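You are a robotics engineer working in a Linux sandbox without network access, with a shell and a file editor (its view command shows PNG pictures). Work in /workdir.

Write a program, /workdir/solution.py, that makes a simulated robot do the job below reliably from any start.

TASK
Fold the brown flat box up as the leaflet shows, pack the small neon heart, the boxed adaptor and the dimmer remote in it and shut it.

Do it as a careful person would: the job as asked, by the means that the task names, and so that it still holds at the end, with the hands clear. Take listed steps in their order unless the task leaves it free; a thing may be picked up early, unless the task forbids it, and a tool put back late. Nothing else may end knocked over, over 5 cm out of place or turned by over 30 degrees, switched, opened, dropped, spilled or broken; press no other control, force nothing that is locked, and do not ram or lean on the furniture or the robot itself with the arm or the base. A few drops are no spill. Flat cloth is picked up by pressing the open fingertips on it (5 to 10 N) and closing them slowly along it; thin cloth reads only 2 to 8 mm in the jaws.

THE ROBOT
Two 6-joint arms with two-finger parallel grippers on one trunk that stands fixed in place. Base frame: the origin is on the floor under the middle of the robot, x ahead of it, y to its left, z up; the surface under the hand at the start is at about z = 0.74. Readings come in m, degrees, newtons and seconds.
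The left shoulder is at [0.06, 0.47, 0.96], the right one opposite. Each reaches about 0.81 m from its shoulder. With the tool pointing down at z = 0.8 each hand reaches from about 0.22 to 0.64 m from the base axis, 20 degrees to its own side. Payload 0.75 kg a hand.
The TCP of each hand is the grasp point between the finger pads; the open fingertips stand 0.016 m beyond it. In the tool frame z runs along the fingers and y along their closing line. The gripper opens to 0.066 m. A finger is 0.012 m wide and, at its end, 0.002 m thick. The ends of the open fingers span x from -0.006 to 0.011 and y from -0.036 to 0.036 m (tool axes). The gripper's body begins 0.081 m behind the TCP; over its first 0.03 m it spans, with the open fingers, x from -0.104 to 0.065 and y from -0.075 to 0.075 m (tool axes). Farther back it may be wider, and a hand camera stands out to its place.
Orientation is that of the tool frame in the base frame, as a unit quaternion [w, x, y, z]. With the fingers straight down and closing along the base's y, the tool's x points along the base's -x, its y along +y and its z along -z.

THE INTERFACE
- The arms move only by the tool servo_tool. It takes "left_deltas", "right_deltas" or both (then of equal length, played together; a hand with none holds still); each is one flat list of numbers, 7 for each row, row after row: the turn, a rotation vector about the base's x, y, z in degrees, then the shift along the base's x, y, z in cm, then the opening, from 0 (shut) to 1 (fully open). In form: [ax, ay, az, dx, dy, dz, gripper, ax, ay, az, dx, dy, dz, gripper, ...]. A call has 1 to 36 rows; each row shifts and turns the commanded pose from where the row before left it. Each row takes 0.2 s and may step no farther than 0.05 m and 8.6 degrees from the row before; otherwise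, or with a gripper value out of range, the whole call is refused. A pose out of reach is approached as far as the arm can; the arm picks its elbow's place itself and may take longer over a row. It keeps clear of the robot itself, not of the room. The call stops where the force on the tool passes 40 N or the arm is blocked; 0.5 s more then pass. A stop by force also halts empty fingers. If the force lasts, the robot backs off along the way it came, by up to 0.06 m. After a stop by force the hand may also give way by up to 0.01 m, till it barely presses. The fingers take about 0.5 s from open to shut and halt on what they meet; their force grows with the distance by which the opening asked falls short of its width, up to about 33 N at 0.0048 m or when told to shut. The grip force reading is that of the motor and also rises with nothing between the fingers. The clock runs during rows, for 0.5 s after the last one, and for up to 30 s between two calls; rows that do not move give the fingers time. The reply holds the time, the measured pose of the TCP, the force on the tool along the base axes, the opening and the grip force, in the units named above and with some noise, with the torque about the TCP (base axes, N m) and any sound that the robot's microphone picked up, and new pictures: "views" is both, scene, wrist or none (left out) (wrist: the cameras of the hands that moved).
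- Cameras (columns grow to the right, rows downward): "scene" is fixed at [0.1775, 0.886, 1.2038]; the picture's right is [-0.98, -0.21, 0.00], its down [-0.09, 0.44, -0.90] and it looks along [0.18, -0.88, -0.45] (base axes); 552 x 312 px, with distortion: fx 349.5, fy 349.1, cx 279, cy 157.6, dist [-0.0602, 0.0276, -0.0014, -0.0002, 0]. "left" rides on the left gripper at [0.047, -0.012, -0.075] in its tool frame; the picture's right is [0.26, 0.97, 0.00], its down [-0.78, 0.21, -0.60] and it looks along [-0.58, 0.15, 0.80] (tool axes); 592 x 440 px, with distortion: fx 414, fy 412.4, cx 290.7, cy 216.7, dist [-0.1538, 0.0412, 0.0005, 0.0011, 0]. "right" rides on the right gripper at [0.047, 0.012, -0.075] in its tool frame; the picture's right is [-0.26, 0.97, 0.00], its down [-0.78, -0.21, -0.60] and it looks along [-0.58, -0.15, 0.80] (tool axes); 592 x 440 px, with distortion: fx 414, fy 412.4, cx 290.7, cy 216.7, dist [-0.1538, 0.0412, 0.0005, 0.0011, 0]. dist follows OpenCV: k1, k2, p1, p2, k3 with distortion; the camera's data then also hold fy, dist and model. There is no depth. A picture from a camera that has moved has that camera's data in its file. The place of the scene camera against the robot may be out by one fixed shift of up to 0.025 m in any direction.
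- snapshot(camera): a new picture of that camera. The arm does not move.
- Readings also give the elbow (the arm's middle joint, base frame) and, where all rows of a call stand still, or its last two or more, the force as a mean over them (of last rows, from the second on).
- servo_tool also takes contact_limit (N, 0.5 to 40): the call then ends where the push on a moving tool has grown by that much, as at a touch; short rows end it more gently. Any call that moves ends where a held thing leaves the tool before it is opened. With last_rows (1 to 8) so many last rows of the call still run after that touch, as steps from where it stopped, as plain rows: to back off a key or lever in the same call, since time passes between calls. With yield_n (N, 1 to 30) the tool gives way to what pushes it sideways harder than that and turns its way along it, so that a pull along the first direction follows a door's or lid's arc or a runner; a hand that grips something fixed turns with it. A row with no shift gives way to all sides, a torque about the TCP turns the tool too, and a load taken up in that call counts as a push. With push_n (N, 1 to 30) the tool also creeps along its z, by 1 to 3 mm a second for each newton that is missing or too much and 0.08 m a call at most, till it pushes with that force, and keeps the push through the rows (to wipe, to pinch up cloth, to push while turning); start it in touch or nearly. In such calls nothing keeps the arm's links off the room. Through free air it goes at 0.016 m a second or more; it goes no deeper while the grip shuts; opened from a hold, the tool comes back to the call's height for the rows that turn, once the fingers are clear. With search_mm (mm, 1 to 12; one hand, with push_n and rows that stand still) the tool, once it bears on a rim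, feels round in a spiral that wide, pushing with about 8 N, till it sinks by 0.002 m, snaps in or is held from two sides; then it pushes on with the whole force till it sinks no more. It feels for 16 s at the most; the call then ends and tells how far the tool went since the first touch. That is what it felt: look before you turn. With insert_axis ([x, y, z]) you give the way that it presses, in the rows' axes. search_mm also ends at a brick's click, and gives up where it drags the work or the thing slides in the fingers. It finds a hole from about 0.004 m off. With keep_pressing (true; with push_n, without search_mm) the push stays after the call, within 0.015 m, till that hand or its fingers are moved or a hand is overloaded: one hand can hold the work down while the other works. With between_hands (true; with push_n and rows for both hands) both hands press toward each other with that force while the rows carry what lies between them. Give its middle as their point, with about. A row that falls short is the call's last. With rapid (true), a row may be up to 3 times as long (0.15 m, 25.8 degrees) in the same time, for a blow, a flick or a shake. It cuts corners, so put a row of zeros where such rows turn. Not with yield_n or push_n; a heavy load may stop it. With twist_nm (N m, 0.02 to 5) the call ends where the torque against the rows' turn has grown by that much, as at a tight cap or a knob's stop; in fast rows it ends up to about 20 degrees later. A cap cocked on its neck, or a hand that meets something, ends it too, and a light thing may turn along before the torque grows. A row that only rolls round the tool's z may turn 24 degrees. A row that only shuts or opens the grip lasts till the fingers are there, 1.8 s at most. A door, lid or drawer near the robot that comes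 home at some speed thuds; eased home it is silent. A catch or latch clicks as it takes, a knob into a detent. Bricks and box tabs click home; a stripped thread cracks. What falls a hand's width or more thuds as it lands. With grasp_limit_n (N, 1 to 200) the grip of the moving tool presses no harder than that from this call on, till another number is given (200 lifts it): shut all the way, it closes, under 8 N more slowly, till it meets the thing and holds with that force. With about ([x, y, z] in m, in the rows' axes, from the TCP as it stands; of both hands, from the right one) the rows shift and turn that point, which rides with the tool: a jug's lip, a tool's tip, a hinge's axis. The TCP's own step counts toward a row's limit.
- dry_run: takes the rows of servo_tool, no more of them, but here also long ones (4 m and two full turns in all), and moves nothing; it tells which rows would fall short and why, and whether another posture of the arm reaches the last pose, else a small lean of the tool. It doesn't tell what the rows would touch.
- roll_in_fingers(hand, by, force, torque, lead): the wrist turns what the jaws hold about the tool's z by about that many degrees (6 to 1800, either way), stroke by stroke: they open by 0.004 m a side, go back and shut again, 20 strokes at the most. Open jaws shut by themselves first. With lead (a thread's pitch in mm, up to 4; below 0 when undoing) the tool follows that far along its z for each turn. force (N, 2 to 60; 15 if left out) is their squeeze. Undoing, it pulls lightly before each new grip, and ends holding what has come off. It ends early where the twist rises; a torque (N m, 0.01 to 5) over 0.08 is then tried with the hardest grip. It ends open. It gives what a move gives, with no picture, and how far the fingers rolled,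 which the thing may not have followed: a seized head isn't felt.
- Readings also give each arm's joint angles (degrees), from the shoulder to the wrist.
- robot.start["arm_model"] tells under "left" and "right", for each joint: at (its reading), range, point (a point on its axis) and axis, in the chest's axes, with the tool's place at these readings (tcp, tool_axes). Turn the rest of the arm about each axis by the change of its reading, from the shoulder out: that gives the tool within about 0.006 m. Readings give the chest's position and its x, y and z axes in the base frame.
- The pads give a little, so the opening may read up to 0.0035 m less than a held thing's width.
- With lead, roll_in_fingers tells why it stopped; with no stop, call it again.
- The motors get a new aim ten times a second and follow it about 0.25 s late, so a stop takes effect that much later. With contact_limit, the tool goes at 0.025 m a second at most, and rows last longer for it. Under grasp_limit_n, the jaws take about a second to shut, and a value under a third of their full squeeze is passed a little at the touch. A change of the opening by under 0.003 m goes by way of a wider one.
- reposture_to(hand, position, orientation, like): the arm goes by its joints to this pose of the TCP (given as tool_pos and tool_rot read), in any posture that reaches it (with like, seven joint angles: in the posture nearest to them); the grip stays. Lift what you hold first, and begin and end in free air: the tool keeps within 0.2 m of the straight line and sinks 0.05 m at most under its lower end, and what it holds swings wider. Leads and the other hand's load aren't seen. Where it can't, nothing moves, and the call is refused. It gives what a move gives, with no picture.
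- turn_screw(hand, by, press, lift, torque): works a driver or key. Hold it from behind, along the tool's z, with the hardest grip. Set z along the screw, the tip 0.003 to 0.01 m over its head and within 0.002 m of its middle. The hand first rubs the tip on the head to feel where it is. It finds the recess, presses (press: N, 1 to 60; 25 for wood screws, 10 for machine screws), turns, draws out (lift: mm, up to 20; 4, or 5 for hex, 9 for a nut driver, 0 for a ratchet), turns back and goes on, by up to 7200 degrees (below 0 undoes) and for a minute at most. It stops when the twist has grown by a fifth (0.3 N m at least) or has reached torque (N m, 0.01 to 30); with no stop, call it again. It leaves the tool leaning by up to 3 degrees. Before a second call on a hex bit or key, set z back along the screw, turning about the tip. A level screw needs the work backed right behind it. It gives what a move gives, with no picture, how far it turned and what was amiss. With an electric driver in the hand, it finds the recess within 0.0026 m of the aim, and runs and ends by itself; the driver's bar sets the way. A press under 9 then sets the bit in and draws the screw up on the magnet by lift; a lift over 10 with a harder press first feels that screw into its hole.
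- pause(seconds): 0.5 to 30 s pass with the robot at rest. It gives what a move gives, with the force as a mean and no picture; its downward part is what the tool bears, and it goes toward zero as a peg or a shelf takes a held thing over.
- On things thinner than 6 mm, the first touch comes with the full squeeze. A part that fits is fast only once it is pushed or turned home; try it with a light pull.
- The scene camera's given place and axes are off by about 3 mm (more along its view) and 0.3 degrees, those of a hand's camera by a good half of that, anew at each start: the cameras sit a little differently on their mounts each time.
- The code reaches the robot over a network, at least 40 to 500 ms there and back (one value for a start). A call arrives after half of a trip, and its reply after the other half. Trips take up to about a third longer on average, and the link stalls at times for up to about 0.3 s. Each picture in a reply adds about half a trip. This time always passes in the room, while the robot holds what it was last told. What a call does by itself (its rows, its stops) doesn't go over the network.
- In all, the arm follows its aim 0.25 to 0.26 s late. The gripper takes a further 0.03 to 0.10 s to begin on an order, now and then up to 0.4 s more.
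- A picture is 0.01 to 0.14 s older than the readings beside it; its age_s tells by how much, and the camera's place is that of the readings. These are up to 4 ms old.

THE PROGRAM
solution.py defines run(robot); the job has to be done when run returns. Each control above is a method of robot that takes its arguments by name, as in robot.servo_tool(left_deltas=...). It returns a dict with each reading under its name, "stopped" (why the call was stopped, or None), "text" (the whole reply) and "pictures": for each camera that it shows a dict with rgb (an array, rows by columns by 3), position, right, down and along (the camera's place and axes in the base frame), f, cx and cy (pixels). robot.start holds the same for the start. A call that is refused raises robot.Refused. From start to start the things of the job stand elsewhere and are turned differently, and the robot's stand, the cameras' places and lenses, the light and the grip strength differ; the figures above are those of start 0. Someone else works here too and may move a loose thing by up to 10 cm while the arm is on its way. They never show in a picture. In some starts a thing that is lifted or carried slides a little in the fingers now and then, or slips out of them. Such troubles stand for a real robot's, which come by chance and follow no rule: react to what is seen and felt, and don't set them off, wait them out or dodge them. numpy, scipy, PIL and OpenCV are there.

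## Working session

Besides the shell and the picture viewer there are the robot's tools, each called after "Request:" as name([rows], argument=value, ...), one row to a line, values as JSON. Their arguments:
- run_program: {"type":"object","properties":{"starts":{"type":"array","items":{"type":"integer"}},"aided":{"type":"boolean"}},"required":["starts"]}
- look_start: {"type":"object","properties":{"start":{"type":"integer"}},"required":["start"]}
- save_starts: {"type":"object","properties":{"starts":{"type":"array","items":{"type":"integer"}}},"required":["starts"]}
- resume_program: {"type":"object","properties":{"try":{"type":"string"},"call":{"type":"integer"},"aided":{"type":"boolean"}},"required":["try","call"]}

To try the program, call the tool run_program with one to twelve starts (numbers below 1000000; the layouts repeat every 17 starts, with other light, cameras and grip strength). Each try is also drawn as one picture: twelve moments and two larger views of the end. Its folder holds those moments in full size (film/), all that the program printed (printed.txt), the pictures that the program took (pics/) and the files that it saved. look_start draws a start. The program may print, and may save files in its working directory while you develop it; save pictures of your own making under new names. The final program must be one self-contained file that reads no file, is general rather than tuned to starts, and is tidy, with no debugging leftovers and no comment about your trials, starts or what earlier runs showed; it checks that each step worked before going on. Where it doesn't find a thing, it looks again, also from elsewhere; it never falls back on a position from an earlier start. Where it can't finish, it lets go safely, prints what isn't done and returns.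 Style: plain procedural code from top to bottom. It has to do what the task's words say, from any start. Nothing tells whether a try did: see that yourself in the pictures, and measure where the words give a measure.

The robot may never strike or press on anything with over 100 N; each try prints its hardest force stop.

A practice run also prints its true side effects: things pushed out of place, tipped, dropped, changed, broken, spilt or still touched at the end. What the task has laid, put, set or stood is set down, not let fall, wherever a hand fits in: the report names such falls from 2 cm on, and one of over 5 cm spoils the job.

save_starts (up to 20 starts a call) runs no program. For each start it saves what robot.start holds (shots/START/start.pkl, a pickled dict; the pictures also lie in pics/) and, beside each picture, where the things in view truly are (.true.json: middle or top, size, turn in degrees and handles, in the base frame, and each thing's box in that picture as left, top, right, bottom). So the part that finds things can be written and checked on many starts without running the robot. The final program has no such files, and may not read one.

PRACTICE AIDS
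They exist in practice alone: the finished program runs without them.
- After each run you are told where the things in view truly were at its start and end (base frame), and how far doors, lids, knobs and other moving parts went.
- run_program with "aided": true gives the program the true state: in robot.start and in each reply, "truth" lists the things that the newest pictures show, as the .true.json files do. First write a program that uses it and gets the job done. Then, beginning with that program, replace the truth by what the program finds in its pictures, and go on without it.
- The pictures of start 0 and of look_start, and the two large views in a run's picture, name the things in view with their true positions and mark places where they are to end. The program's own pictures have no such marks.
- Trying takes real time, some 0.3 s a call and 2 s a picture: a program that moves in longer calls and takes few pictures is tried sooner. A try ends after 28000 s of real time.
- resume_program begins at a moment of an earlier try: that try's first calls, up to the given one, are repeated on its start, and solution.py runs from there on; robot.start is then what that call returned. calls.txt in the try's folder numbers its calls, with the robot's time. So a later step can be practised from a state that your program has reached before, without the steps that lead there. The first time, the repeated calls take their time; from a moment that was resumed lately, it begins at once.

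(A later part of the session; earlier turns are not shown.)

Request:
run_program(starts=[17,19,20,21,23,25,27,30,31])

```text
start 17: the program ran to its end; ended at 927 s after 481 calls; force stops 1, the hardest at 40 N; side effects: none; picture: runs/075_start17/film.png
truly, at the start (base frame, m): brown flat box middle [0.301, 0.098, 0.741], turned -6.0 degrees; small neon heart middle [0.487, -0.179, 0.749], turned 52.0 degrees; brown flat box inside top [0.301, 0.1, 0.743], turned -6.0 degrees; boxed adaptor middle [0.354, -0.214, 0.752], turned -86.0 degrees; dimmer remote middle [0.282, -0.181, 0.748], turned -111.0 degrees; brown flat box back wall middle [0.313, 0.206, 0.741], turned to -0.0 degrees (shut 90.0, open 0.0); brown flat box right side middle [0.423, 0.085, 0.741], turned to 0.0 degrees (shut 90.0, open 0.0); brown flat box right back ear middle [0.435, 0.191, 0.741], turned to 0.0 degrees (shut 90.0, open 0.0); brown flat box front wall middle [0.288, -0.009, 0.741], turned to -0.0 degrees (shut 90.0, open 0.0); brown flat box left side middle [0.178, 0.112, 0.741], turned to 0.0 degrees (shut 90.0, open 0.0); brown flat box left back ear middle [0.191, 0.219, 0.741], turned to 0.0 degrees (shut 90.0, open 0.0); brown flat box right front ear middle [0.411, -0.022, 0.741], turned to -0.0 degrees (shut 90.0, open 0.0); brown flat box wall top middle [0.285, -0.039, 0.741], turned to -0.0 degrees (shut 90.0, open 0.0); brown flat box lid middle [0.324, 0.308, 0.741], turned to 0.0 degrees (shut 90.0, open 0.0); brown flat box right lid wing middle [0.437, 0.299, 0.741], turned to 0.0 degrees (shut 90.0, open 0.0); brown flat box inner wall middle [0.282, -0.068, 0.741], turned to -0.0 degrees (shut 90.0, open 0.0)
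truly, at the end (base frame, m): brown flat box middle [0.349, 0.073, 0.741], turned 0.0 degrees; small neon heart middle [0.32, 0.112, 0.752], turned 90.0 degrees; boxed adaptor middle [0.39, 0.078, 0.755], turned -90.0 degrees; slotted deck middle [0.425, -0.4, 0.773], turned -90.0 degrees; pink light bar middle [0.29, -0.405, 0.749], turned -90.0 degrees; deck rest middle [0.425, -0.4, 0.75], turned -90.0 degrees; green light bar middle [0.245, -0.405, 0.749], turned -90.0 degrees; brown flat box wall top middle [0.349, -0.006, 0.794], turned to 90.9 degrees (shut 90.0, open 0.0); blue light bar middle [0.2, -0.405, 0.749], turned -90.0 degrees; brown flat box front wall middle [0.349, -0.009, 0.768], turned to 89.5 degrees (shut 90.0, open 0.0); brown flat box inner wall middle [0.349, -0.002, 0.768], turned to 88.8 degrees (shut 90.0, open 0.0); brown flat box lid flap middle [0.349, 0.001, 0.766], turned to 87.1 degrees (shut 90.0, open 0.0); brown flat box right front ear middle [0.416, -0.005, 0.768], turned to 89.6 degrees (shut 90.0, open 0.0); brown flat box back wall middle [0.349, 0.154, 0.768], turned to 89.8 degrees (shut 90.0, open 0.0); brown flat box left back ear middle [0.281, 0.151, 0.768], turned to 89.6 degrees (shut 90.0, open 0.0); brown flat box right back ear middle [0.416, 0.151, 0.768], turned to 89.6 degrees (shut 90.0, open 0.0)
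truly, parts that move: brown flat box back wall turns from 90 (shut) to 0 (open) degrees: -0 at the start, -1.8 to 90.5 on the way, 89.8 at the end; brown flat box right side turns from 90 (shut) to 0 (open) degrees: 0 at the start, 0 to 141.5 on the way, 89.5 at the end; brown flat box right back ear turns from 90 (shut) to 0 (open) degrees: 0 at the start, -0.8 to 143.5 on the way, 89.6 at the end; brown flat box front wall turns from 90 (shut) to 0 (open) degrees: -0 at the start, -1.2 to 91.4 on the way, 89.5 at the end; brown flat box left side turns from 90 (shut) to 0 (open) degrees: 0 at the start, 0 to 142.6 on the way, 89.5 at the end; brown flat box left back ear turns from 90 (shut) to 0 (open) degrees: 0 at the start, -13.7 to 147.6 on the way, 89.6 at the end; brown flat box right front ear turns from 90 (shut) to 0 (open) degrees: -0 at the start, -11.2 to 146.2 on the way, 89.6 at the end; brown flat box wall top turns from 90 (shut) to 0 (open) degrees: -0 at the start, -0.1 to 98.3 on the way, 90.9 at the end
Once more, because the right hand was stopped (stopped in row 1 (right hand): the force on the tool passed its limit at 40 N (the readings are from after the stop); the commanded pose is now the measured one)

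start 19: the program ran to its end; ended at 868 s after 448 calls; force stops 0; side effects: none; picture: runs/075_start19/film.png
truly, at the start (base frame, m): brown flat box middle [0.364, 0.197, 0.741], turned -3.0 degrees; small neon heart middle [0.527, -0.152, 0.749], turned 12.0 degrees; brown flat box inside top [0.364, 0.198, 0.743], turned -3.0 degrees; boxed adaptor middle [0.331, -0.116, 0.752], turned -41.0 degrees; dimmer remote middle [0.365, -0.249, 0.748], turned -12.0 degrees; brown flat box front wall middle [0.358, 0.089, 0.741], turned to -0.0 degrees (shut 90.0, open 0.0); brown flat box wall top middle [0.356, 0.059, 0.741], turned to -0.0 degrees (shut 90.0, open 0.0); brown flat box inner wall middle [0.354, 0.029, 0.741], turned to -0.0 degrees (shut 90.0, open 0.0); brown flat box left front ear middle [0.235, 0.096, 0.741], turned to -0.0 degrees (shut 90.0, open 0.0); pink light bar middle [0.34, -0.355, 0.749], turned -90.0 degrees; brown flat box left side middle [0.241, 0.204, 0.741], turned to 0.0 degrees (shut 90.0, open 0.0); slotted deck middle [0.492, -0.379, 0.773], turned -85.0 degrees; brown flat box right front ear middle [0.481, 0.083, 0.741], turned to -0.0 degrees (shut 90.0, open 0.0); green light bar middle [0.295, -0.355, 0.749], turned -90.0 degrees; deck rest middle [0.492, -0.379, 0.75], turned -85.0 degrees; brown flat box right side middle [0.487, 0.19, 0.741], turned to 0.0 degrees (shut 90.0, open 0.0)
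truly, at the end (base frame, m): brown flat box middle [0.343, 0.062, 0.741], turned 1.0 degrees; small neon heart middle [0.313, 0.101, 0.752], turned 90.0 degrees; boxed adaptor middle [0.381, 0.063, 0.755], turned -90.0 degrees; pink light bar middle [0.34, -0.355, 0.749], turned -90.0 degrees; green light bar middle [0.295, -0.355, 0.749], turned -90.0 degrees; blue light bar middle [0.25, -0.355, 0.749], turned -90.0 degrees; brown flat box wall top middle [0.343, -0.016, 0.794], turned to 91.6 degrees (shut 90.0, open 0.0); slotted deck middle [0.492, -0.379, 0.773], turned -85.0 degrees; deck rest middle [0.492, -0.379, 0.75], turned -85.0 degrees; brown flat box front wall middle [0.344, -0.02, 0.768], turned to 89.5 degrees (shut 90.0, open 0.0); brown flat box inner wall middle [0.343, -0.013, 0.768], turned to 87.9 degrees (shut 90.0, open 0.0); brown flat box lid flap middle [0.343, -0.008, 0.766], turned to 84.9 degrees (shut 90.0, open 0.0); brown flat box right front ear middle [0.411, -0.016, 0.768], turned to 89.6 degrees (shut 90.0, open 0.0); thumb nut middle [0.26, -0.485, 0.747], turned 90.0 degrees; brown flat box back wall middle [0.342, 0.145, 0.768], turned to 87.7 degrees (shut 90.0, open 0.0); brown flat box left back ear middle [0.275, 0.14, 0.768], turned to 89.5 degrees (shut 90.0, open 0.0)
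truly, parts that move: brown flat box front wall turns from 90 (shut) to 0 (open) degrees: -0 at the start, -1.3 to 91.4 on the way, 89.5 at the end; brown flat box wall top turns from 90 (shut) to 0 (open) degrees: -0 at the start, -0.1 to 98.1 on the way, 91.6 at the end; brown flat box inner wall turns from 90 (shut) to 0 (open) degrees: -0 at the start, -0 to 109.8 on the way, 87.9 at the end; brown flat box left front ear turns from 90 (shut) to 0 (open) degrees: -0 at the start, -13.7 to 147.2 on the way, 89.6 at the end; brown flat box left side turns from 90 (shut) to 0 (open) degrees: 0 at the start, 0 to 142.7 on the way, 89.7 at the end; brown flat box right front ear turns from 90 (shut) to 0 (open) degrees: -0 at the start, -11.7 to 146.7 on the way, 89.6 at the end; brown flat box right side turns from 90 (shut) to 0 (open) degrees: 0 at the start, 0 to 141.8 on the way, 89.7 at the end; brown flat box back wall turns from 90 (shut) to 0 (open) degrees: -0 at the start, -1.8 to 90.5 on the way, 87.7 at the end

start 20: the program ran to its end; ended at 922 s after 455 calls; force stops 0; side effects: none; picture: runs/075_start20/film.png
truly, at the start (base frame, m): brown flat box middle [0.364, 0.104, 0.741], turned 31.0 degrees; small neon heart middle [0.592, -0.263, 0.749], turned -46.0 degrees; brown flat box inside top [0.363, 0.105, 0.743], turned 31.0 degrees; boxed adaptor middle [0.431, -0.272, 0.752], turned 109.0 degrees; dimmer remote middle [0.315, -0.224, 0.748], turned -43.0 degrees; brown flat box left side middle [0.258, 0.041, 0.741], turned to 0.0 degrees (shut 90.0, open 0.0); brown flat box left back ear middle [0.203, 0.133, 0.741], turned to 0.0 degrees (shut 90.0, open 0.0); brown flat box left front ear middle [0.313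, -0.052, 0.741], turned to -0.0 degrees (shut 90.0, open 0.0); brown flat box back wall middle [0.308, 0.197, 0.741], turned to -0.0 degrees (shut 90.0, open 0.0); brown flat box inner wall middle [0.449, -0.04, 0.741], turned to -0.0 degrees (shut 90.0, open 0.0); brown flat box wall top middle [0.434, -0.015, 0.741], turned to -0.0 degrees (shut 90.0, open 0.0); brown flat box front wall middle [0.419, 0.01, 0.741], turned to -0.0 degrees (shut 90.0, open 0.0); brown flat box left lid wing middle [0.157, 0.231, 0.741], turned to 0.0 degrees (shut 90.0, open 0.0); brown flat box lid middle [0.256, 0.285, 0.741], turned to -0.0 degrees (shut 90.0, open 0.0); brown flat box right side middle [0.47, 0.166, 0.741], turned to 0.0 degrees (shut 90.0, open 0.0); pink light bar middle [0.34, -0.455, 0.749], turned -90.0 degrees
truly, at the end (base frame, m): brown flat box middle [0.351, 0.063, 0.741], turned -1.0 degrees; small neon heart middle [0.319, 0.103, 0.752], turned 89.0 degrees; boxed adaptor middle [0.391, 0.065, 0.755], turned 89.0 degrees; brown flat box wall top middle [0.349, -0.015, 0.794], turned to 91.6 degrees (shut 90.0, open 0.0); pink light bar middle [0.34, -0.455, 0.749], turned -90.0 degrees; green light bar middle [0.295, -0.455, 0.749], turned -90.0 degrees; brown flat box front wall middle [0.349, -0.019, 0.768], turned to 89.5 degrees (shut 90.0, open 0.0); brown flat box lid flap middle [0.349, -0.007, 0.775], turned to 87.6 degrees (shut 90.0, open 0.0); brown flat box inner wall middle [0.349, -0.012, 0.768], turned to 88.1 degrees (shut 90.0, open 0.0); blue light bar middle [0.25, -0.455, 0.749], turned -90.0 degrees; brown flat box right front ear middle [0.417, -0.017, 0.768], turned to 89.6 degrees (shut 90.0, open 0.0); slotted deck middle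 [0.475, -0.45, 0.773], turned -90.0 degrees; deck rest middle [0.475, -0.45, 0.75], turned -90.0 degrees; brown flat box back wall middle [0.352, 0.146, 0.768], turned to 87.5 degrees (shut 90.0, open 0.0); brown flat box left back ear middle [0.285, 0.143, 0.768], turned to 89.5 degrees (shut 90.0, open 0.0); brown flat box right back ear middle [0.419, 0.14, 0.768], turned to 89.4 degrees (shut 90.0, open 0.0)
truly, parts that move: brown flat box left side turns from 90 (shut) to 0 (open) degrees: 0 at the start, 0 to 142.6 on the way, 89.5 at the end; brown flat box left back ear turns from 90 (shut) to 0 (open) degrees: 0 at the start, -13.7 to 147.5 on the way, 89.5 at the end; brown flat box left front ear turns from 90 (shut) to 0 (open) degrees: -0 at the start, -13.5 to 148.2 on the way, 89.6 at the end; brown flat box back wall turns from 90 (shut) to 0 (open) degrees: -0 at the start, -1.7 to 90.5 on the way, 87.5 at the end; brown flat box inner wall turns from 90 (shut) to 0 (open) degrees: -0 at the start, -0 to 109.4 on the way, 88.1 at the end; brown flat box wall top turns from 90 (shut) to 0 (open) degrees: -0 at the start, -0.1 to 97.7 on the way, 91.6 at the end; brown flat box front wall turns from 90 (shut) to 0 (open) degrees: -0 at the start, -1.9 to 90.6 on the way, 89.5 at the end; brown flat box left lid wing turns from 90 (shut) to 0 (open) degrees: 0 at the start, 0 to 145.7 on the way, 88 at the end

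start 21: the program ran to its end; ended at 1015 s after 528 calls; force stops 4, the hardest at 42 N; side effects: none; picture: runs/075_start21/film.png
truly, at the start (base frame, m): brown flat box middle [0.391, 0.135, 0.741], turned -10.0 degrees; small neon heart middle [0.578, -0.184, 0.749], turned 95.0 degrees; brown flat box inside top [0.391, 0.137, 0.743], turned -10.0 degrees; boxed adaptor middle [0.445, -0.15, 0.752], turned -106.0 degrees; dimmer remote middle [0.322, -0.143, 0.748], turned -102.0 degrees; brown flat box back wall middle [0.409, 0.242, 0.741], turned to -0.0 degrees (shut 90.0, open 0.0); brown flat box front wall middle [0.373, 0.029, 0.741], turned to -0.0 degrees (shut 90.0, open 0.0); brown flat box left side middle [0.269, 0.156, 0.741], turned to 0.0 degrees (shut 90.0, open 0.0); brown flat box right side middle [0.512, 0.115, 0.741], turned to 0.0 degrees (shut 90.0, open 0.0); brown flat box wall top middle [0.368, -0.001, 0.741], turned to -0.0 degrees (shut 90.0, open 0.0); brown flat box left back ear middle [0.288, 0.262, 0.741], turned to 0.0 degrees (shut 90.0, open 0.0); brown flat box right back ear middle [0.53, 0.221, 0.741], turned to 0.0 degrees (shut 90.0, open 0.0); brown flat box left front ear middle [0.252, 0.05, 0.741], turned to -0.0 degrees (shut 90.0, open 0.0); brown flat box right front ear middle [0.494, 0.009, 0.741], turned to -0.0 degrees (shut 90.0, open 0.0); brown flat box inner wall middle [0.363, -0.03, 0.741], turned to -0.0 degrees (shut 90.0, open 0.0); brown flat box lid middle [0.426, 0.344, 0.741], turned to 0.0 degrees (shut 90.0, open 0.0)
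truly, at the end (base frame, m): brown flat box middle [0.384, 0.069, 0.741], turned -3.0 degrees; small neon heart middle [0.355, 0.097, 0.752], turned 90.0 degrees; boxed adaptor middle [0.426, 0.07, 0.755], turned -93.0 degrees; dimmer remote middle [0.344, 0.041, 0.751], turned 177.0 degrees; brown flat box lid flap middle [0.394, 0.265, 0.918], turned to 45.2 degrees (shut 90.0, open 0.0); brown flat box left lid wing middle [0.298, 0.224, 0.843], turned to 84.6 degrees (shut 90.0, open 0.0); brown flat box lid middle [0.393, 0.235, 0.83], turned to 38.2 degrees (shut 90.0, open 0.0); pink light bar middle [0.34, -0.355, 0.749], turned -90.0 degrees; green light bar middle [0.295, -0.355, 0.749], turned -90.0 degrees; blue light bar middle [0.25, -0.355, 0.749], turned -90.0 degrees; slotted deck middle [0.475, -0.35, 0.773], turned -90.0 degrees; deck rest middle [0.475, -0.35, 0.75], turned -90.0 degrees; brown flat box right lid wing middle [0.484, 0.214, 0.843], turned to 88.1 degrees (shut 90.0, open 0.0); brown flat box wall top middle [0.379, -0.009, 0.795], turned to 83.0 degrees (shut 90.0, open 0.0); brown flat box front wall middle [0.379, -0.013, 0.768], turned to 89.5 degrees (shut 90.0, open 0.0); brown flat box left front ear middle [0.312, -0.006, 0.769], turned to 89.7 degrees (shut 90.0, open 0.0)
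truly, parts that move: brown flat box back wall turns from 90 (shut) to 0 (open) degrees: -0 at the start, -1.6 to 52.2 on the way, 23.4 at the end; brown flat box front wall turns from 90 (shut) to 0 (open) degrees: -0 at the start, -1.7 to 91.2 on the way, 89.5 at the end; brown flat box left side turns from 90 (shut) to 0 (open) degrees: 0 at the start, 0 to 143.8 on the way, 88.8 at the end; brown flat box right side turns from 90 (shut) to 0 (open) degrees: 0 at the start, 0 to 142.3 on the way, 88.8 at the end; brown flat box wall top turns from 90 (shut) to 0 (open) degrees: -0 at the start, -0.2 to 97.8 on the way, 83 at the end; brown flat box left back ear turns from 90 (shut) to 0 (open) degrees: 0 at the start, -17.1 to 148.3 on the way, 87 at the end; brown flat box right back ear turns from 90 (shut) to 0 (open) degrees: 0 at the start, -13.1 to 138.7 on the way, 81.4 at the end; brown flat box left front ear turns from 90 (shut) to 0 (open) degrees: -0 at the start, -16.8 to 147.5 on the way, 89.7 at the end
Once more, because the left hand was stopped (stopped in row 2 (left hand): the force on the tool passed its limit at 40 N (the readings are from after the stop); the commanded pose is now the measured one)
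Once more, because the right hand was stopped (stopped in row 11 (right hand): the force on the tool passed its limit at 42 N (the readings are from after the stop); the commanded pose is now the measured one)
Once more, because the left hand was stopped (stopped in row 20 (left hand): the force on the tool passed its limit at 40 N (the readings are from after the stop); the commanded pose is now the measured one)
Once more, because the left hand was stopped (stopped in row 20 (left hand): the force on the tool passed its limit at 40 N (the readings are from after the stop); the commanded pose is now the measured one)
gave up the left hand was stopped (stopped in row 20 (left hand): the arm was blocked (hand on something outside); the commanded pose is now the measured one)

start 23: the program ran to its end; ended at 1010 s after 495 calls; force stops 0; side effects: none; picture: runs/075_start23/film.png
truly, at the start (base frame, m): brown flat box middle [0.419, 0.157, 0.741], turned -4.0 degrees; small neon heart middle [0.468, -0.098, 0.749], turned -173.0 degrees; brown flat box inside top [0.419, 0.158, 0.743], turned -4.0 degrees; boxed adaptor middle [0.531, -0.216, 0.752], turned -120.0 degrees; dimmer remote middle [0.413, -0.185, 0.748], turned 8.0 degrees; brown flat box left front ear middle [0.289, 0.057, 0.741], turned to -0.0 degrees (shut 90.0, open 0.0); brown flat box front wall middle [0.412, 0.049, 0.741], turned to -0.0 degrees (shut 90.0, open 0.0); brown flat box left side middle [0.296, 0.165, 0.741], turned to 0.0 degrees (shut 90.0, open 0.0); brown flat box wall top middle [0.41, 0.019, 0.741], turned to -0.0 degrees (shut 90.0, open 0.0); brown flat box inner wall middle [0.408, -0.011, 0.741], turned to -0.0 degrees (shut 90.0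, open 0.0); brown flat box left back ear middle [0.303, 0.272, 0.741], turned to 0.0 degrees (shut 90.0, open 0.0); brown flat box back wall middle [0.426, 0.265, 0.741], turned to -0.0 degrees (shut 90.0, open 0.0); brown flat box right front ear middle [0.535, 0.041, 0.741], turned to -0.0 degrees (shut 90.0, open 0.0); brown flat box right side middle [0.542, 0.149, 0.741], turned to 0.0 degrees (shut 90.0, open 0.0); pink light bar middle [0.34, -0.405, 0.749], turned -90.0 degrees; slotted deck middle [0.475, -0.4, 0.773], turned -90.0 degrees
truly, at the end (base frame, m): brown flat box middle [0.362, 0.051, 0.741], turned 0.0 degrees; small neon heart middle [0.332, 0.089, 0.752], turned -90.0 degrees; boxed adaptor middle [0.402, 0.054, 0.755], turned -91.0 degrees; pink light bar middle [0.34, -0.405, 0.749], turned -90.0 degrees; green light bar middle [0.295, -0.405, 0.749], turned -90.0 degrees; brown flat box wall top middle [0.361, -0.027, 0.795], turned to 89.1 degrees (shut 90.0, open 0.0); blue light bar middle [0.25, -0.405, 0.749], turned -90.0 degrees; slotted deck middle [0.475, -0.4, 0.773], turned -90.0 degrees; brown flat box front wall middle [0.361, -0.031, 0.768], turned to 89.5 degrees (shut 90.0, open 0.0); deck rest middle [0.475, -0.4, 0.75], turned -90.0 degrees; brown flat box inner wall middle [0.361, -0.023, 0.769], turned to 90.1 degrees (shut 90.0, open 0.0); brown flat box lid flap middle [0.362, -0.019, 0.766], turned to 86.0 degrees (shut 90.0, open 0.0); brown flat box right front ear middle [0.429, -0.028, 0.768], turned to 89.6 degrees (shut 90.0, open 0.0); brown flat box back wall middle [0.363, 0.134, 0.768], turned to 88.4 degrees (shut 90.0, open 0.0); brown flat box left back ear middle [0.295, 0.13, 0.768], turned to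 89.5 degrees (shut 90.0, open 0.0); brown flat box right back ear middle [0.43, 0.129, 0.768], turned to 89.5 degrees (shut 90.0, open 0.0)
truly, parts that move: brown flat box left front ear turns from 90 (shut) to 0 (open) degrees: -0 at the start, -11.7 to 148.2 on the way, 89.6 at the end; brown flat box front wall turns from 90 (shut) to 0 (open) degrees: -0 at the start, -2.4 to 91.6 on the way, 89.5 at the end; brown flat box left side turns from 90 (shut) to 0 (open) degrees: 0 at the start, 0 to 141.8 on the way, 89.7 at the end; brown flat box wall top turns from 90 (shut) to 0 (open) degrees: -0 at the start, -0.3 to 97.9 on the way, 89.1 at the end; brown flat box inner wall turns from 90 (shut) to 0 (open) degrees: -0 at the start, -0 to 107.6 on the way, 90.1 at the end; brown flat box left back ear turns from 90 (shut) to 0 (open) degrees: 0 at the start, -11.9 to 147.7 on the way, 89.5 at the end; brown flat box back wall turns from 90 (shut) to 0 (open) degrees: -0 at the start, -1.8 to 90.5 on the way, 88.4 at the end; brown flat box right front ear turns from 90 (shut) to 0 (open) degrees: -0 at the start, -6.8 to 144.2 on the way, 89.6 at the end
Once more, because the front wall does not stay bent
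Once more, because the inner wall does not come down

start 25: the program ran to its end; ended at 1086 s after 483 calls; force stops 0; side effects: none; picture: runs/075_start25/film.png
truly, at the start (base frame, m): brown flat box middle [0.447, 0.089, 0.741], turned -9.0 degrees; small neon heart middle [0.593, -0.135, 0.749], turned 107.0 degrees; brown flat box inside top [0.447, 0.09, 0.743], turned -9.0 degrees; boxed adaptor middle [0.465, -0.164, 0.752], turned 96.0 degrees; dimmer remote middle [0.383, -0.236, 0.748], turned 70.0 degrees; brown flat box left side middle [0.325, 0.109, 0.741], turned to 0.0 degrees (shut 90.0, open 0.0); brown flat box left back ear middle [0.343, 0.215, 0.741], turned to 0.0 degrees (shut 90.0, open 0.0); brown flat box back wall middle [0.465, 0.195, 0.741], turned to -0.0 degrees (shut 90.0, open 0.0); brown flat box left front ear middle [0.308, 0.003, 0.741], turned to -0.0 degrees (shut 90.0, open 0.0); brown flat box front wall middle [0.429, -0.018, 0.741], turned to -0.0 degrees (shut 90.0, open 0.0); brown flat box lid middle [0.482, 0.297, 0.741], turned to 0.0 degrees (shut 90.0, open 0.0); brown flat box left lid wing middle [0.371, 0.319, 0.741], turned to 0.0 degrees (shut 90.0, open 0.0); brown flat box wall top middle [0.424, -0.048, 0.741], turned to -0.0 degrees (shut 90.0, open 0.0); brown flat box right side middle [0.568, 0.068, 0.741], turned to 0.0 degrees (shut 90.0, open 0.0); brown flat box right back ear middle [0.586, 0.174, 0.741], turned to 0.0 degrees (shut 90.0, open 0.0); brown flat box inner wall middle [0.419, -0.077, 0.741], turned to -0.0 degrees (shut 90.0, open 0.0)
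truly, at the end (base frame, m): brown flat box middle [0.346, 0.057, 0.741], turned -2.0 degrees; small neon heart middle [0.316, 0.098, 0.752], turned 87.0 degrees; boxed adaptor middle [0.383, 0.06, 0.755], turned 89.0 degrees; green light bar middle [0.345, -0.405, 0.749], turned -90.0 degrees; blue light bar middle [0.3, -0.405, 0.749], turned -90.0 degrees; pink light bar middle [0.39, -0.405, 0.749], turned -90.0 degrees; brown flat box wall top middle [0.343, -0.021, 0.795], turned to 89.8 degrees (shut 90.0, open 0.0); brown flat box front wall middle [0.343, -0.024, 0.768], turned to 89.5 degrees (shut 90.0, open 0.0); brown flat box inner wall middle [0.343, -0.017, 0.768], turned to 89.5 degrees (shut 90.0, open 0.0); brown flat box right front ear middle [0.41, -0.024, 0.768], turned to 89.6 degrees (shut 90.0, open 0.0); brown flat box lid flap middle [0.343, -0.014, 0.766], turned to 87.6 degrees (shut 90.0, open 0.0); slotted deck middle [0.525, -0.4, 0.773], turned -90.0 degrees; deck rest middle [0.525, -0.4, 0.75], turned -90.0 degrees; brown flat box back wall middle [0.349, 0.139, 0.768], turned to 89.9 degrees (shut 90.0, open 0.0); brown flat box left back ear middle [0.282, 0.138, 0.768], turned to 89.6 degrees (shut 90.0, open 0.0); brown flat box right back ear middle [0.416, 0.133, 0.768], turned to 89.6 degrees (shut 90.0, open 0.0)
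truly, parts that move: brown flat box left side turns from 90 (shut) to 0 (open) degrees: 0 at the start, 0 to 142.4 on the way, 89.5 at the end; brown flat box left back ear turns from 90 (shut) to 0 (open) degrees: 0 at the start, -13.2 to 148 on the way, 89.6 at the end; brown flat box back wall turns from 90 (shut) to 0 (open) degrees: -0 at the start, -1.7 to 90.5 on the way, 89.9 at the end; brown flat box left front ear turns from 90 (shut) to 0 (open) degrees: -0 at the start, -13 to 148.1 on the way, 89.6 at the end; brown flat box front wall turns from 90 (shut) to 0 (open) degrees: -0 at the start, -3 to 90.5 on the way, 89.5 at the end; brown flat box lid turns from 90 (shut) to 0 (open) degrees: 0 at the start, -3.7 to 92.5 on the way, 92.5 at the end; brown flat box left lid wing turns from 90 (shut) to 0 (open) degrees: 0 at the start, 0 to 145 on the way, 88 at the end; brown flat box wall top turns from 90 (shut) to 0 (open) degrees: -0 at the start, -0.1 to 97.1 on the way, 89.8 at the end
Once more, because the neon heart is not where it was

start 27: the program ran to its end; ended at 1531 s after 671 calls; force stops 6, the hardest at 42 N; side effects: none; picture: runs/075_start27/film.png
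truly, at the start (base frame, m): brown flat box middle [0.373, 0.114, 0.741], turned -7.0 degrees; small neon heart middle [0.565, -0.19, 0.749], turned 134.0 degrees; brown flat box inside top [0.373, 0.116, 0.743], turned -7.0 degrees; boxed adaptor middle [0.468, -0.15, 0.752], turned -102.0 degrees; dimmer remote middle [0.302, -0.223, 0.748], turned -89.0 degrees; brown flat box back wall middle [0.386, 0.221, 0.741], turned to -0.0 degrees (shut 90.0, open 0.0); brown flat box right side middle [0.495, 0.099, 0.741], turned to 0.0 degrees (shut 90.0, open 0.0); brown flat box front wall middle [0.36, 0.006, 0.741], turned to -0.0 degrees (shut 90.0, open 0.0); brown flat box right back ear middle [0.508, 0.206, 0.741], turned to 0.0 degrees (shut 90.0, open 0.0); brown flat box left side middle [0.25, 0.129, 0.741], turned to -0.0 degrees (shut 90.0, open 0.0); brown flat box wall top middle [0.356, -0.023, 0.741], turned to -0.0 degrees (shut 90.0, open 0.0); brown flat box right front ear middle [0.482, -0.008, 0.741], turned to -0.0 degrees (shut 90.0, open 0.0); brown flat box left back ear middle [0.263, 0.235, 0.741], turned to 0.0 degrees (shut 90.0, open 0.0); brown flat box inner wall middle [0.352, -0.052, 0.741], turned to -0.0 degrees (shut 90.0, open 0.0); brown flat box left front ear middle [0.238, 0.022, 0.741], turned to -0.0 degrees (shut 90.0, open 0.0); brown flat box lid middle [0.398, 0.324, 0.741], turned to 0.0 degrees (shut 90.0, open 0.0)
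truly, at the end (base frame, m): brown flat box middle [0.352, 0.031, 0.741], turned -1.0 degrees; small neon heart middle [0.322, 0.071, 0.752], turned -90.0 degrees; brown flat box inside top [0.352, 0.032, 0.743], turned -1.0 degrees; boxed adaptor middle [0.397, 0.033, 0.755], turned -92.0 degrees; dimmer remote middle [0.315, 0.003, 0.751], turned 179.0 degrees; brown flat box lid flap middle [0.354, 0.195, 0.933], turned to 73.8 degrees (shut 90.0, open 0.0); brown flat box lid middle [0.354, 0.181, 0.849], turned to 20.5 degrees (shut 90.0, open 0.0); brown flat box wall top middle [0.351, -0.048, 0.795], turned to 83.3 degrees (shut 90.0, open 0.0); brown flat box left lid wing middle [0.256, 0.165, 0.86], turned to 75.4 degrees (shut 90.0, open 0.0); green light bar middle [0.345, -0.405, 0.749], turned -90.0 degrees; blue light bar middle [0.3, -0.405, 0.749], turned -90.0 degrees; brown flat box front wall middle [0.351, -0.051, 0.768], turned to 89.5 degrees (shut 90.0, open 0.0); pink light bar middle [0.39, -0.405, 0.749], turned -90.0 degrees; brown flat box inner wall middle [0.351, -0.044, 0.769], turned to 95.9 degrees (shut 90.0, open 0.0); brown flat box left front ear middle [0.284, -0.047, 0.769], turned to 89.9 degrees (shut 90.0, open 0.0); brown flat box right lid wing middle [0.447, 0.162, 0.861], turned to 86.7 degrees (shut 90.0, open 0.0)
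truly, parts that move: brown flat box back wall turns from 90 (shut) to 0 (open) degrees: -0 at the start, -1.7 to 90.6 on the way, 59.4 at the end; brown flat box right side turns from 90 (shut) to 0 (open) degrees: 0 at the start, 0 to 138.7 on the way, 88.9 at the end; brown flat box front wall turns from 90 (shut) to 0 (open) degrees: -0 at the start, -2 to 91.4 on the way, 89.5 at the end; brown flat box right back ear turns from 90 (shut) to 0 (open) degrees: 0 at the start, -6.1 to 139.5 on the way, 87.2 at the end; brown flat box left side turns from 90 (shut) to 0 (open) degrees: -0 at the start, -0 to 142.5 on the way, 88.8 at the end; brown flat box wall top turns from 90 (shut) to 0 (open) degrees: -0 at the start, -0.1 to 97.3 on the way, 83.3 at the end; brown flat box right front ear turns from 90 (shut) to 0 (open) degrees: -0 at the start, -6 to 145 on the way, 90.9 at the end; brown flat box left back ear turns from 90 (shut) to 0 (open) degrees: 0 at the start, -13.4 to 147.9 on the way, 87.2 at the end
Once more, because the right hand was stopped (stopped in row 11 (right hand): the force on the tool passed its limit at 40 N (the readings are from after the stop); the commanded pose is now the measured one)
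Once more, because the inner wall does not come down
Once more, because the neon heart is not in the hand
Once more, because the right hand was stopped (stopped in row 1 (right hand): the force on the tool passed its limit at 40 N (the readings are from after the stop); the commanded pose is now the measured one)
Once more, because the right hand was stopped (stopped in row 1 (right hand): the force on the tool passed its limit at 40 N (the readings are from after the stop); the commanded pose is now the measured one)
Once more, because the right hand was stopped (stopped in row 5 (right hand): the force on the tool passed its limit at 40 N (the readings are from after the stop); the commanded pose is now the measured one)
Once more, because the right hand was stopped (stopped in row 2 (right hand): the force on the tool passed its limit at 42 N (the readings are from after the stop); the commanded pose is now the measured one)
gave up the right hand was stopped (stopped in row 5 (right hand): the force on the tool passed its limit at 40 N (the readings are from after the stop); the commanded pose is now the measured one)

start 30: the program ran to its end; ended at 1042 s after 467 calls; force stops 0; side effects: none; picture: runs/075_start30/film.png
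truly, at the start (base frame, m): brown flat box middle [0.342, 0.164, 0.741], turned 30.0 degrees; small neon heart middle [0.461, -0.099, 0.749], turned 152.0 degrees; brown flat box inside top [0.341, 0.165, 0.743], turned 30.0 degrees; boxed adaptor middle [0.319, -0.18, 0.752], turned 162.0 degrees; dimmer remote middle [0.351, -0.082, 0.748], turned 113.0 degrees; brown flat box left front ear middle [0.29, 0.009, 0.741], turned to -0.0 degrees (shut 90.0, open 0.0); brown flat box inner wall middle [0.427, 0.019, 0.741], turned to -0.0 degrees (shut 90.0, open 0.0); brown flat box right side middle [0.449, 0.226, 0.741], turned to 0.0 degrees (shut 90.0, open 0.0); brown flat box wall top middle [0.412, 0.044, 0.741], turned to -0.0 degrees (shut 90.0, open 0.0); brown flat box right back ear middle [0.394, 0.318, 0.741], turned to 0.0 degrees (shut 90.0, open 0.0); brown flat box front wall middle [0.397, 0.07, 0.741], turned to -0.0 degrees (shut 90.0, open 0.0); brown flat box back wall middle [0.288, 0.257, 0.741], turned to -0.0 degrees (shut 90.0, open 0.0); leaflet middle [0.666, 0.235, 0.873], turned -88.0 degrees; brown flat box right front ear middle [0.503, 0.133, 0.741], turned to -0.0 degrees (shut 90.0, open 0.0); brown flat box left side middle [0.236, 0.101, 0.741], turned to 0.0 degrees (shut 90.0, open 0.0); brown flat box right lid wing middle [0.331, 0.406, 0.741], turned to 0.0 degrees (shut 90.0, open 0.0)
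truly, at the end (base frame, m): brown flat box middle [0.343, 0.078, 0.741], turned 2.0 degrees; small neon heart middle [0.309, 0.116, 0.752], turned -88.0 degrees; boxed adaptor middle [0.38, 0.082, 0.755], turned 91.0 degrees; pink light bar middle [0.34, -0.355, 0.749], turned -90.0 degrees; green light bar middle [0.295, -0.355, 0.749], turned -90.0 degrees; slotted deck middle [0.475, -0.35, 0.773], turned -90.0 degrees; deck rest middle [0.475, -0.35, 0.75], turned -90.0 degrees; brown flat box wall top middle [0.346, -0.001, 0.794], turned to 91.6 degrees (shut 90.0, open 0.0); brown flat box front wall middle [0.346, -0.004, 0.768], turned to 89.5 degrees (shut 90.0, open 0.0); brown flat box back wall middle [0.341, 0.16, 0.768], turned to 87.5 degrees (shut 90.0, open 0.0); brown flat box lid flap middle [0.345, 0.007, 0.776], turned to 87.4 degrees (shut 90.0, open 0.0); brown flat box inner wall middle [0.345, 0.002, 0.768], turned to 88.6 degrees (shut 90.0, open 0.0); brown flat box right back ear middle [0.408, 0.158, 0.768], turned to 89.4 degrees (shut 90.0, open 0.0); brown flat box left back ear middle [0.273, 0.154, 0.768], turned to 89.4 degrees (shut 90.0, open 0.0); brown flat box right front ear middle [0.413, 0.001, 0.768], turned to 89.6 degrees (shut 90.0, open 0.0); thumb nut middle [0.26, -0.485, 0.747], turned 90.0 degrees
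truly, parts that move: brown flat box left front ear turns from 90 (shut) to 0 (open) degrees: -0 at the start, -14.4 to 148.4 on the way, 89.6 at the end; brown flat box inner wall turns from 90 (shut) to 0 (open) degrees: -0 at the start, -0 to 109.7 on the way, 88.6 at the end; brown flat box right side turns from 90 (shut) to 0 (open) degrees: 0 at the start, 0 to 141.7 on the way, 89.5 at the end; brown flat box wall top turns from 90 (shut) to 0 (open) degrees: -0 at the start, -0.2 to 97.5 on the way, 91.6 at the end; brown flat box right back ear turns from 90 (shut) to 0 (open) degrees: 0 at the start, -11.7 to 142.8 on the way, 89.4 at the end; brown flat box front wall turns from 90 (shut) to 0 (open) degrees: -0 at the start, -1.9 to 91.2 on the way, 89.5 at the end; brown flat box back wall turns from 90 (shut) to 0 (open) degrees: -0 at the start, -1.7 to 90.5 on the way, 87.5 at the end; brown flat box right front ear turns from 90 (shut) to 0 (open) degrees: -0 at the start, -11.5 to 144.9 on the way, 89.6 at the end

start 31: the program ran to its end; ended at 1064 s after 513 calls; force stops 1, the hardest at 40 N; side effects: none; picture: runs/075_start31/film.png
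truly, at the start (base frame, m): brown flat box middle [0.373, 0.08, 0.741], turned -9.0 degrees; small neon heart middle [0.521, -0.21, 0.749], turned 4.0 degrees; brown flat box inside top [0.374, 0.082, 0.743], turned -9.0 degrees; boxed adaptor middle [0.314, -0.298, 0.752], turned -71.0 degrees; dimmer remote middle [0.295, -0.203, 0.748], turned -31.0 degrees; brown flat box left side middle [0.252, 0.099, 0.741], turned to 0.0 degrees (shut 90.0, open 0.0); brown flat box left front ear middle [0.235, -0.007, 0.741], turned to -0.0 degrees (shut 90.0, open 0.0); brown flat box inner wall middle [0.348, -0.086, 0.741], turned to -0.0 degrees (shut 90.0, open 0.0); brown flat box front wall middle [0.357, -0.027, 0.741], turned to -0.0 degrees (shut 90.0, open 0.0); brown flat box wall top middle [0.352, -0.057, 0.741], turned to -0.0 degrees (shut 90.0, open 0.0); brown flat box left back ear middle [0.268, 0.205, 0.741], turned to 0.0 degrees (shut 90.0, open 0.0); brown flat box back wall middle [0.39, 0.187, 0.741], turned to -0.0 degrees (shut 90.0, open 0.0); brown flat box right front ear middle [0.478, -0.045, 0.741], turned to -0.0 degrees (shut 90.0, open 0.0); pink light bar middle [0.34, -0.455, 0.749], turned -90.0 degrees; slotted deck middle [0.475, -0.45, 0.773], turned -90.0 degrees; brown flat box right side middle [0.495, 0.061, 0.741], turned to 0.0 degrees (shut 90.0, open 0.0)
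truly, at the end (base frame, m): brown flat box middle [0.353, 0.075, 0.741], turned 1.0 degrees; small neon heart middle [0.32, 0.112, 0.752], turned 90.0 degrees; boxed adaptor middle [0.396, 0.079, 0.755], turned -90.0 degrees; brown flat box wall top middle [0.354, -0.004, 0.795], turned to 89.7 degrees (shut 90.0, open 0.0); pink light bar middle [0.34, -0.455, 0.749], turned -90.0 degrees; green light bar middle [0.295, -0.455, 0.749], turned -90.0 degrees; brown flat box front wall middle [0.354, -0.007, 0.768], turned to 89.5 degrees (shut 90.0, open 0.0); brown flat box lid flap middle [0.354, 0.004, 0.776], turned to 88.0 degrees (shut 90.0, open 0.0); brown flat box inner wall middle [0.354, 0.0, 0.768], turned to 89.9 degrees (shut 90.0, open 0.0); blue light bar middle [0.25, -0.455, 0.749], turned -90.0 degrees; slotted deck middle [0.475, -0.45, 0.773], turned -90.0 degrees; brown flat box back wall middle [0.351, 0.157, 0.768], turned to 87.5 degrees (shut 90.0, open 0.0); brown flat box right front ear middle [0.421, -0.003, 0.768], turned to 89.6 degrees (shut 90.0, open 0.0); deck rest middle [0.475, -0.45, 0.75], turned -90.0 degrees; brown flat box left back ear middle [0.284, 0.152, 0.768], turned to 89.4 degrees (shut 90.0, open 0.0); brown flat box right back ear middle [0.419, 0.154, 0.768], turned to 89.4 degrees (shut 90.0, open 0.0)
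truly, parts that move: brown flat box left side turns from 90 (shut) to 0 (open) degrees: 0 at the start, 0 to 142.5 on the way, 89.3 at the end; brown flat box left front ear turns from 90 (shut) to 0 (open) degrees: -0 at the start, -13.3 to 147.8 on the way, 89.6 at the end; brown flat box inner wall turns from 90 (shut) to 0 (open) degrees: -0 at the start, -0 to 104.4 on the way, 89.9 at the end; brown flat box front wall turns from 90 (shut) to 0 (open) degrees: -0 at the start, -2.8 to 91.2 on the way, 89.5 at the end; brown flat box wall top turns from 90 (shut) to 0 (open) degrees: -0 at the start, -0.1 to 97.6 on the way, 89.7 at the end; brown flat box left back ear turns from 90 (shut) to 0 (open) degrees: 0 at the start, -13.5 to 146.7 on the way, 89.4 at the end; brown flat box back wall turns from 90 (shut) to 0 (open) degrees: -0 at the start, -1.7 to 90.5 on the way, 87.5 at the end; brown flat box right front ear turns from 90 (shut) to 0 (open) degrees: -0 at the start, -8.5 to 145.3 on the way, 89.6 at the end
Once more, because the inner wall does not come down
Once more, because the right hand was stopped (stopped in row 1 (right hand): the force on the tool passed its limit at 40 N (the readings are from after the stop); the commanded pose is now the measured one)
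```

```bash
cd /workdir; dev/sm 075 16 150 | sed 's/(stopped in row.*//; s/the force on the tool passed its limit//; s/stopped in row/row/'; for s in 17 19 20 21 23 25 27 30 31; do grep -o "back=[0-9]* lid=[-0-9]*" runs/075_start$s/log.txt | tr '\n' ' '; echo; done
```

```text
--- runs/075_start17
16 #410 t784 r [ -67.4 -265.9    0.2] e[ 0.8 -2.2  3.2] F[-0.  1.  3.] w33.4 N9  row 1 (right hand): 
16 !!410  the right hand was stopped 
--- runs/075_start19
--- runs/075_start20
--- runs/075_start21
01 #73 t97 l [99.   3.  11.5] e[-1.1  3.2 -3.9] F[-1.  1.  2.] w24.6 N2  row 2 (left hand):  at 40 N 
01 !!73  the left hand was stopped 
06 #236 t390 r [-29.  -36.3  86.3] e[ 6.  -1.6 16. ] F[-1. -4.  5.] w65.9 N0  row 11 (right hand):  a
06 !!236  the right hand was stopped 
18 #470 t886 l [38.5 99.1 75.9] e[38.5 40.3  3.4] F[0. 2. 2.] w65.9 N0  row 20 (left hand):  at 40 N 
18 !!470  the left hand was stopped 
18 #494 t942 l [39.9 97.4 79.1] e[39.9 38.6  6.6] F[1. 2. 5.] w64.7 N1  row 20 (left hand):  at 40 N 
18 !!494  the left hand was stopped 
18 #520 t1001 l [40.6 98.8 79.8] e[40.6 39.9  7.3] F[-1.  1.  1.] w65.9 N1  row 20 (left hand): the arm was blocked (hand on something outs
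18 !!520 gave up the left hand was stopped 
--- runs/075_start23
06 !!220  the front wall does not stay bent
07 !!264  the inner wall does not come down
--- runs/075_start25
14 !!381  the neon heart is not where it was
--- runs/075_start27
06 #241 t488 r [-24.9 -37.9  84.2] e[10.1 -3.3 13.9] F[ 1. -2.  5.] w66.0 N0  row 11 (right hand):  a
06 !!241  the right hand was stopped 
07 !!287  the inner wall does not come down
14 !!448  the neon heart is not in the hand
16 #499 t1129 r [ -57.4 -304.2    0.3] e[-3.5 -2.6  3.3] F[-0. -1.  2.] w33.2 N16  row 1 (right hand): the force on the tool passed its lim
16 !!499  the right hand was stopped 
16 #519 t1166 r [ -58.3 -305.4    0.4] e[-2.8 -1.7  3.4] F[-1. -1. -0.] w33.2 N15  row 1 (right hand): the force on the tool passed its lim
16 !!519  the right hand was stopped 
18 #595 t1326 r [  1.4  -7.5 137.8] e[ 1.4 50.  88.3] F[0. 3. 8.] w44.3 N18  row 5 (right hand):  at 
18 !!595  the right hand was stopped 
18 #630 t1422 r [ -1.5  -6.9 135.9] e[-1.5 50.  71.4] F[2. 3. 1.] w38.4 N19  row 2 (right hand):  at 
18 !!630  the right hand was stopped 
18 #665 t1519 r [  2.6  -5.8 138.1] e[ 2.7 51.6 88.6] F[-1.  3.  6.] w41.0 N16  row 5 (right hand):  
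18 !!665 gave up the right hand was stopped 
--- runs/075_start30
--- runs/075_start31
07 !!249  the inner wall does not come down
15 #426 t879 r [ -34.7 -383.6    0.3] e[0.4 0.1 3.3] F[-0.  1.  2.] w45.8 N5  row 1 (right hand):  at
15 !!426  the right hand was stopped 
back=40 lid=5 back=41 lid=5 back=40 lid=3 back=40 lid=4 back=40 lid=2 back=40 lid=2 back=41 lid=4 back=38 lid=4 
back=40 lid=4 back=40 lid=4 back=40 lid=2 back=40 lid=2 back=40 lid=1 back=40 lid=1 back=40 lid=4 back=38 lid=3 
back=40 lid=4 back=40 lid=4 back=39 lid=1 back=39 lid=1 back=37 lid=1 back=36 lid=1 back=40 lid=3 back=38 lid=2 
back=20 lid=34 back=21 lid=33 back=21 lid=32 back=21 lid=32 back=20 lid=29 back=20 lid=29 back=18 lid=33 back=19 lid=31 back=22 lid=39 back=21 lid=41 
back=40 lid=7 back=41 lid=6 back=41 lid=6 back=41 lid=6 back=39 lid=7 back=38 lid=7 back=41 lid=7 back=38 lid=6 
back=40 lid=5 back=40 lid=4 back=39 lid=4 back=39 lid=4 back=38 lid=3 back=38 lid=4 back=41 lid=5 back=39 lid=4 
back=38 lid=11 back=38 lid=11 back=39 lid=10 back=39 lid=10 back=38 lid=8 back=38 lid=8 back=38 lid=11 back=36 lid=10 back=44 lid=22 back=44 lid=21 
back=40 lid=4 back=41 lid=3 back=40 lid=0 back=40 lid=0 back=36 lid=-0 back=37 lid=-0 back=41 lid=1 back=38 lid=0 
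back=40 lid=5 back=41 lid=5 back=40 lid=1 back=40 lid=1 back=39 lid=-0 back=39 lid=0 back=40 lid=2 back=37 lid=1 
```

```bash
cd /workdir && dev/lg 075_start27 "== 10" 75 150 | grep -v "^S\|jaws 4\|jaws 3"; dev/lg 075_start21 "== 10" 14 150
```

```text
--- runs/075_start27
== 10 369 t803 >> raising the back wall
L374 t814 (0.356 0.068 -1) l104:0.97
    jaws 2.1
L381 t833 (0.353 0.086 0) l105:0.99
L384 t840 (0.354 0.082 -0) r186:0.98
    jaws 8.8 jaws 8.8
L403 t890 (0.353 0.081 -1) back=38 lid=11 l220:1.00
== 11 403 t890 >> folding the far wing
L405 t892 (0.355 0.082 -1) back=38 lid=11 wing+=-0 l194:0.99
    jaws 2.1
L414 t929 (0.354 0.083 -1) back=39 lid=10 wing+=86 l193:0.99
== 12 414 t929 >> folding the near wing
L416 t931 (0.353 0.083 -1) back=39 lid=10 wing-=0 l198:0.99
    jaws 2.1
L425 t965 (0.355 0.082 -1) back=38 lid=8 wing-=86 l186:0.99
== 13 425 t965 >> folding the flap
L427 t967 (0.354 0.083 -1) back=38 lid=8 flap=-4 l187:0.99
    jaws 2.1
L435 t990 (0.356 0.083 -1) back=38 lid=11 flap=48 l246:1.00
== 14 436 t993 >> packing the neon heart
L439 t1001 (0.356 0.077 -1) r134:0.93
    jaws 57.4
#447 t1022 r [ 186.3 -234.6   78.4] e[ 219.3 -272.6    1.4] F[-4. -5.  1.] w0.0 N15  stopped in row 8 (right hand): the held thing left the tool; 
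    jaws 0.0
!!448  the neon heart is not in the hand
L456 t1042 (0.355 0.077 -1) r123:0.95
    jaws 57.2 jaws 57.2 down [0.7 1.  6.7] 57.3
L470 t1076 (0.355 0.078 -1) r134:0.97
== 15 470 t1076 >> packing the boxed adaptor
L472 t1078 (0.355 0.077 -1) r133:0.94
L488 t1110 (0.356 0.078 -0) r140:0.97
== 16 488 t1110 >> packing the dimmer remote
L490 t1113 (0.357 0.076 -0) r136:0.96
#499 t1129 r [ -57.4 -304.2    0.3] e[-3.5 -2.6  3.3] F[-0. -1.  2.] w33.2 N16  stopped in row 1 (right hand): the force on the tool passed its limit 
!!499  the right hand was stopped (stopped in row 1 (right hand): the force on the tool passed its limit at 40 N ; )
L509 t1148 (0.356 0.076 -1) r129:0.94
#519 t1166 r [ -58.3 -305.4    0.4] e[-2.8 -1.7  3.4] F[-1. -1. -0.] w33.2 N15  stopped in row 1 (right hand): the force on the tool passed its limit 
!!519  the right hand was stopped (stopped in row 1 (right hand): the force on the tool passed its limit at 40 N ; )
L529 t1184 (0.356 0.076 -1) r127:0.95
    slide [40.  0.  0.] 0 [ 0.1 -0.8 14.9]
L553 t1224 (0.357 0.076 -1) r126:0.98
L569 t1256 (0.355 0.071 1) r120:0.96
== 17 569 t1256 >> checking the contents
L571 t1259 (0.355 0.072 1) r125:0.93
L573 t1261 (0.354 0.071 1) r135:0.94
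L575 t1264 (0.355 0.072 1) r133:0.95
== 18 575 t1264 >> shutting the box
L578 t1270 (0.353 0.075 1) back=36 lid=10 l191:0.99
L581 t1277 (0.354 0.071 1) r105:0.98
L589 t1308 (0.352 0.045 1) lid=36 flap=47 r184:0.78 r184:0.78 r184:0.79
#595 t1326 r [  1.4  -7.5 137.8] e[ 1.4 50.  88.3] F[0. 3. 8.] w44.3 N18  stopped in row 5 (right hand): the force on the tool passed its limit at 40 
!!595  the right hand was stopped (stopped in row 5 (right hand): the force on the tool passed its limit at 40 N ; )
L603 t1341 (0.351 0.023 1) back=44 lid=22 l128:0.97
--- runs/075_start21
== 10 345 t628 >> raising the back wall
L350 t637 (0.354 0.078 -3) l102:0.97
L353 t644 (0.353 0.079 -3) r234:1.00
    jaws 8.6 jaws 8.6
L372 t686 (0.354 0.074 -3) back=20 lid=34 l231:0.99
== 11 372 t686 >> folding the far wing
L374 t687 (0.355 0.074 -3) back=21 lid=33 wing+=-0 l220:1.00
    jaws 2.0
L384 t715 (0.355 0.074 -3) back=21 lid=32 wing+=87 l209:0.99
== 12 384 t715 >> folding the near wing
L386 t716 (0.354 0.074 -3) back=21 lid=32 wing-=0 l218:1.00
    jaws 2.0
L395 t746 (0.355 0.075 -3) back=20 lid=29 wing-=86 l191:0.98
== 13 395 t746 >> folding the flap
```

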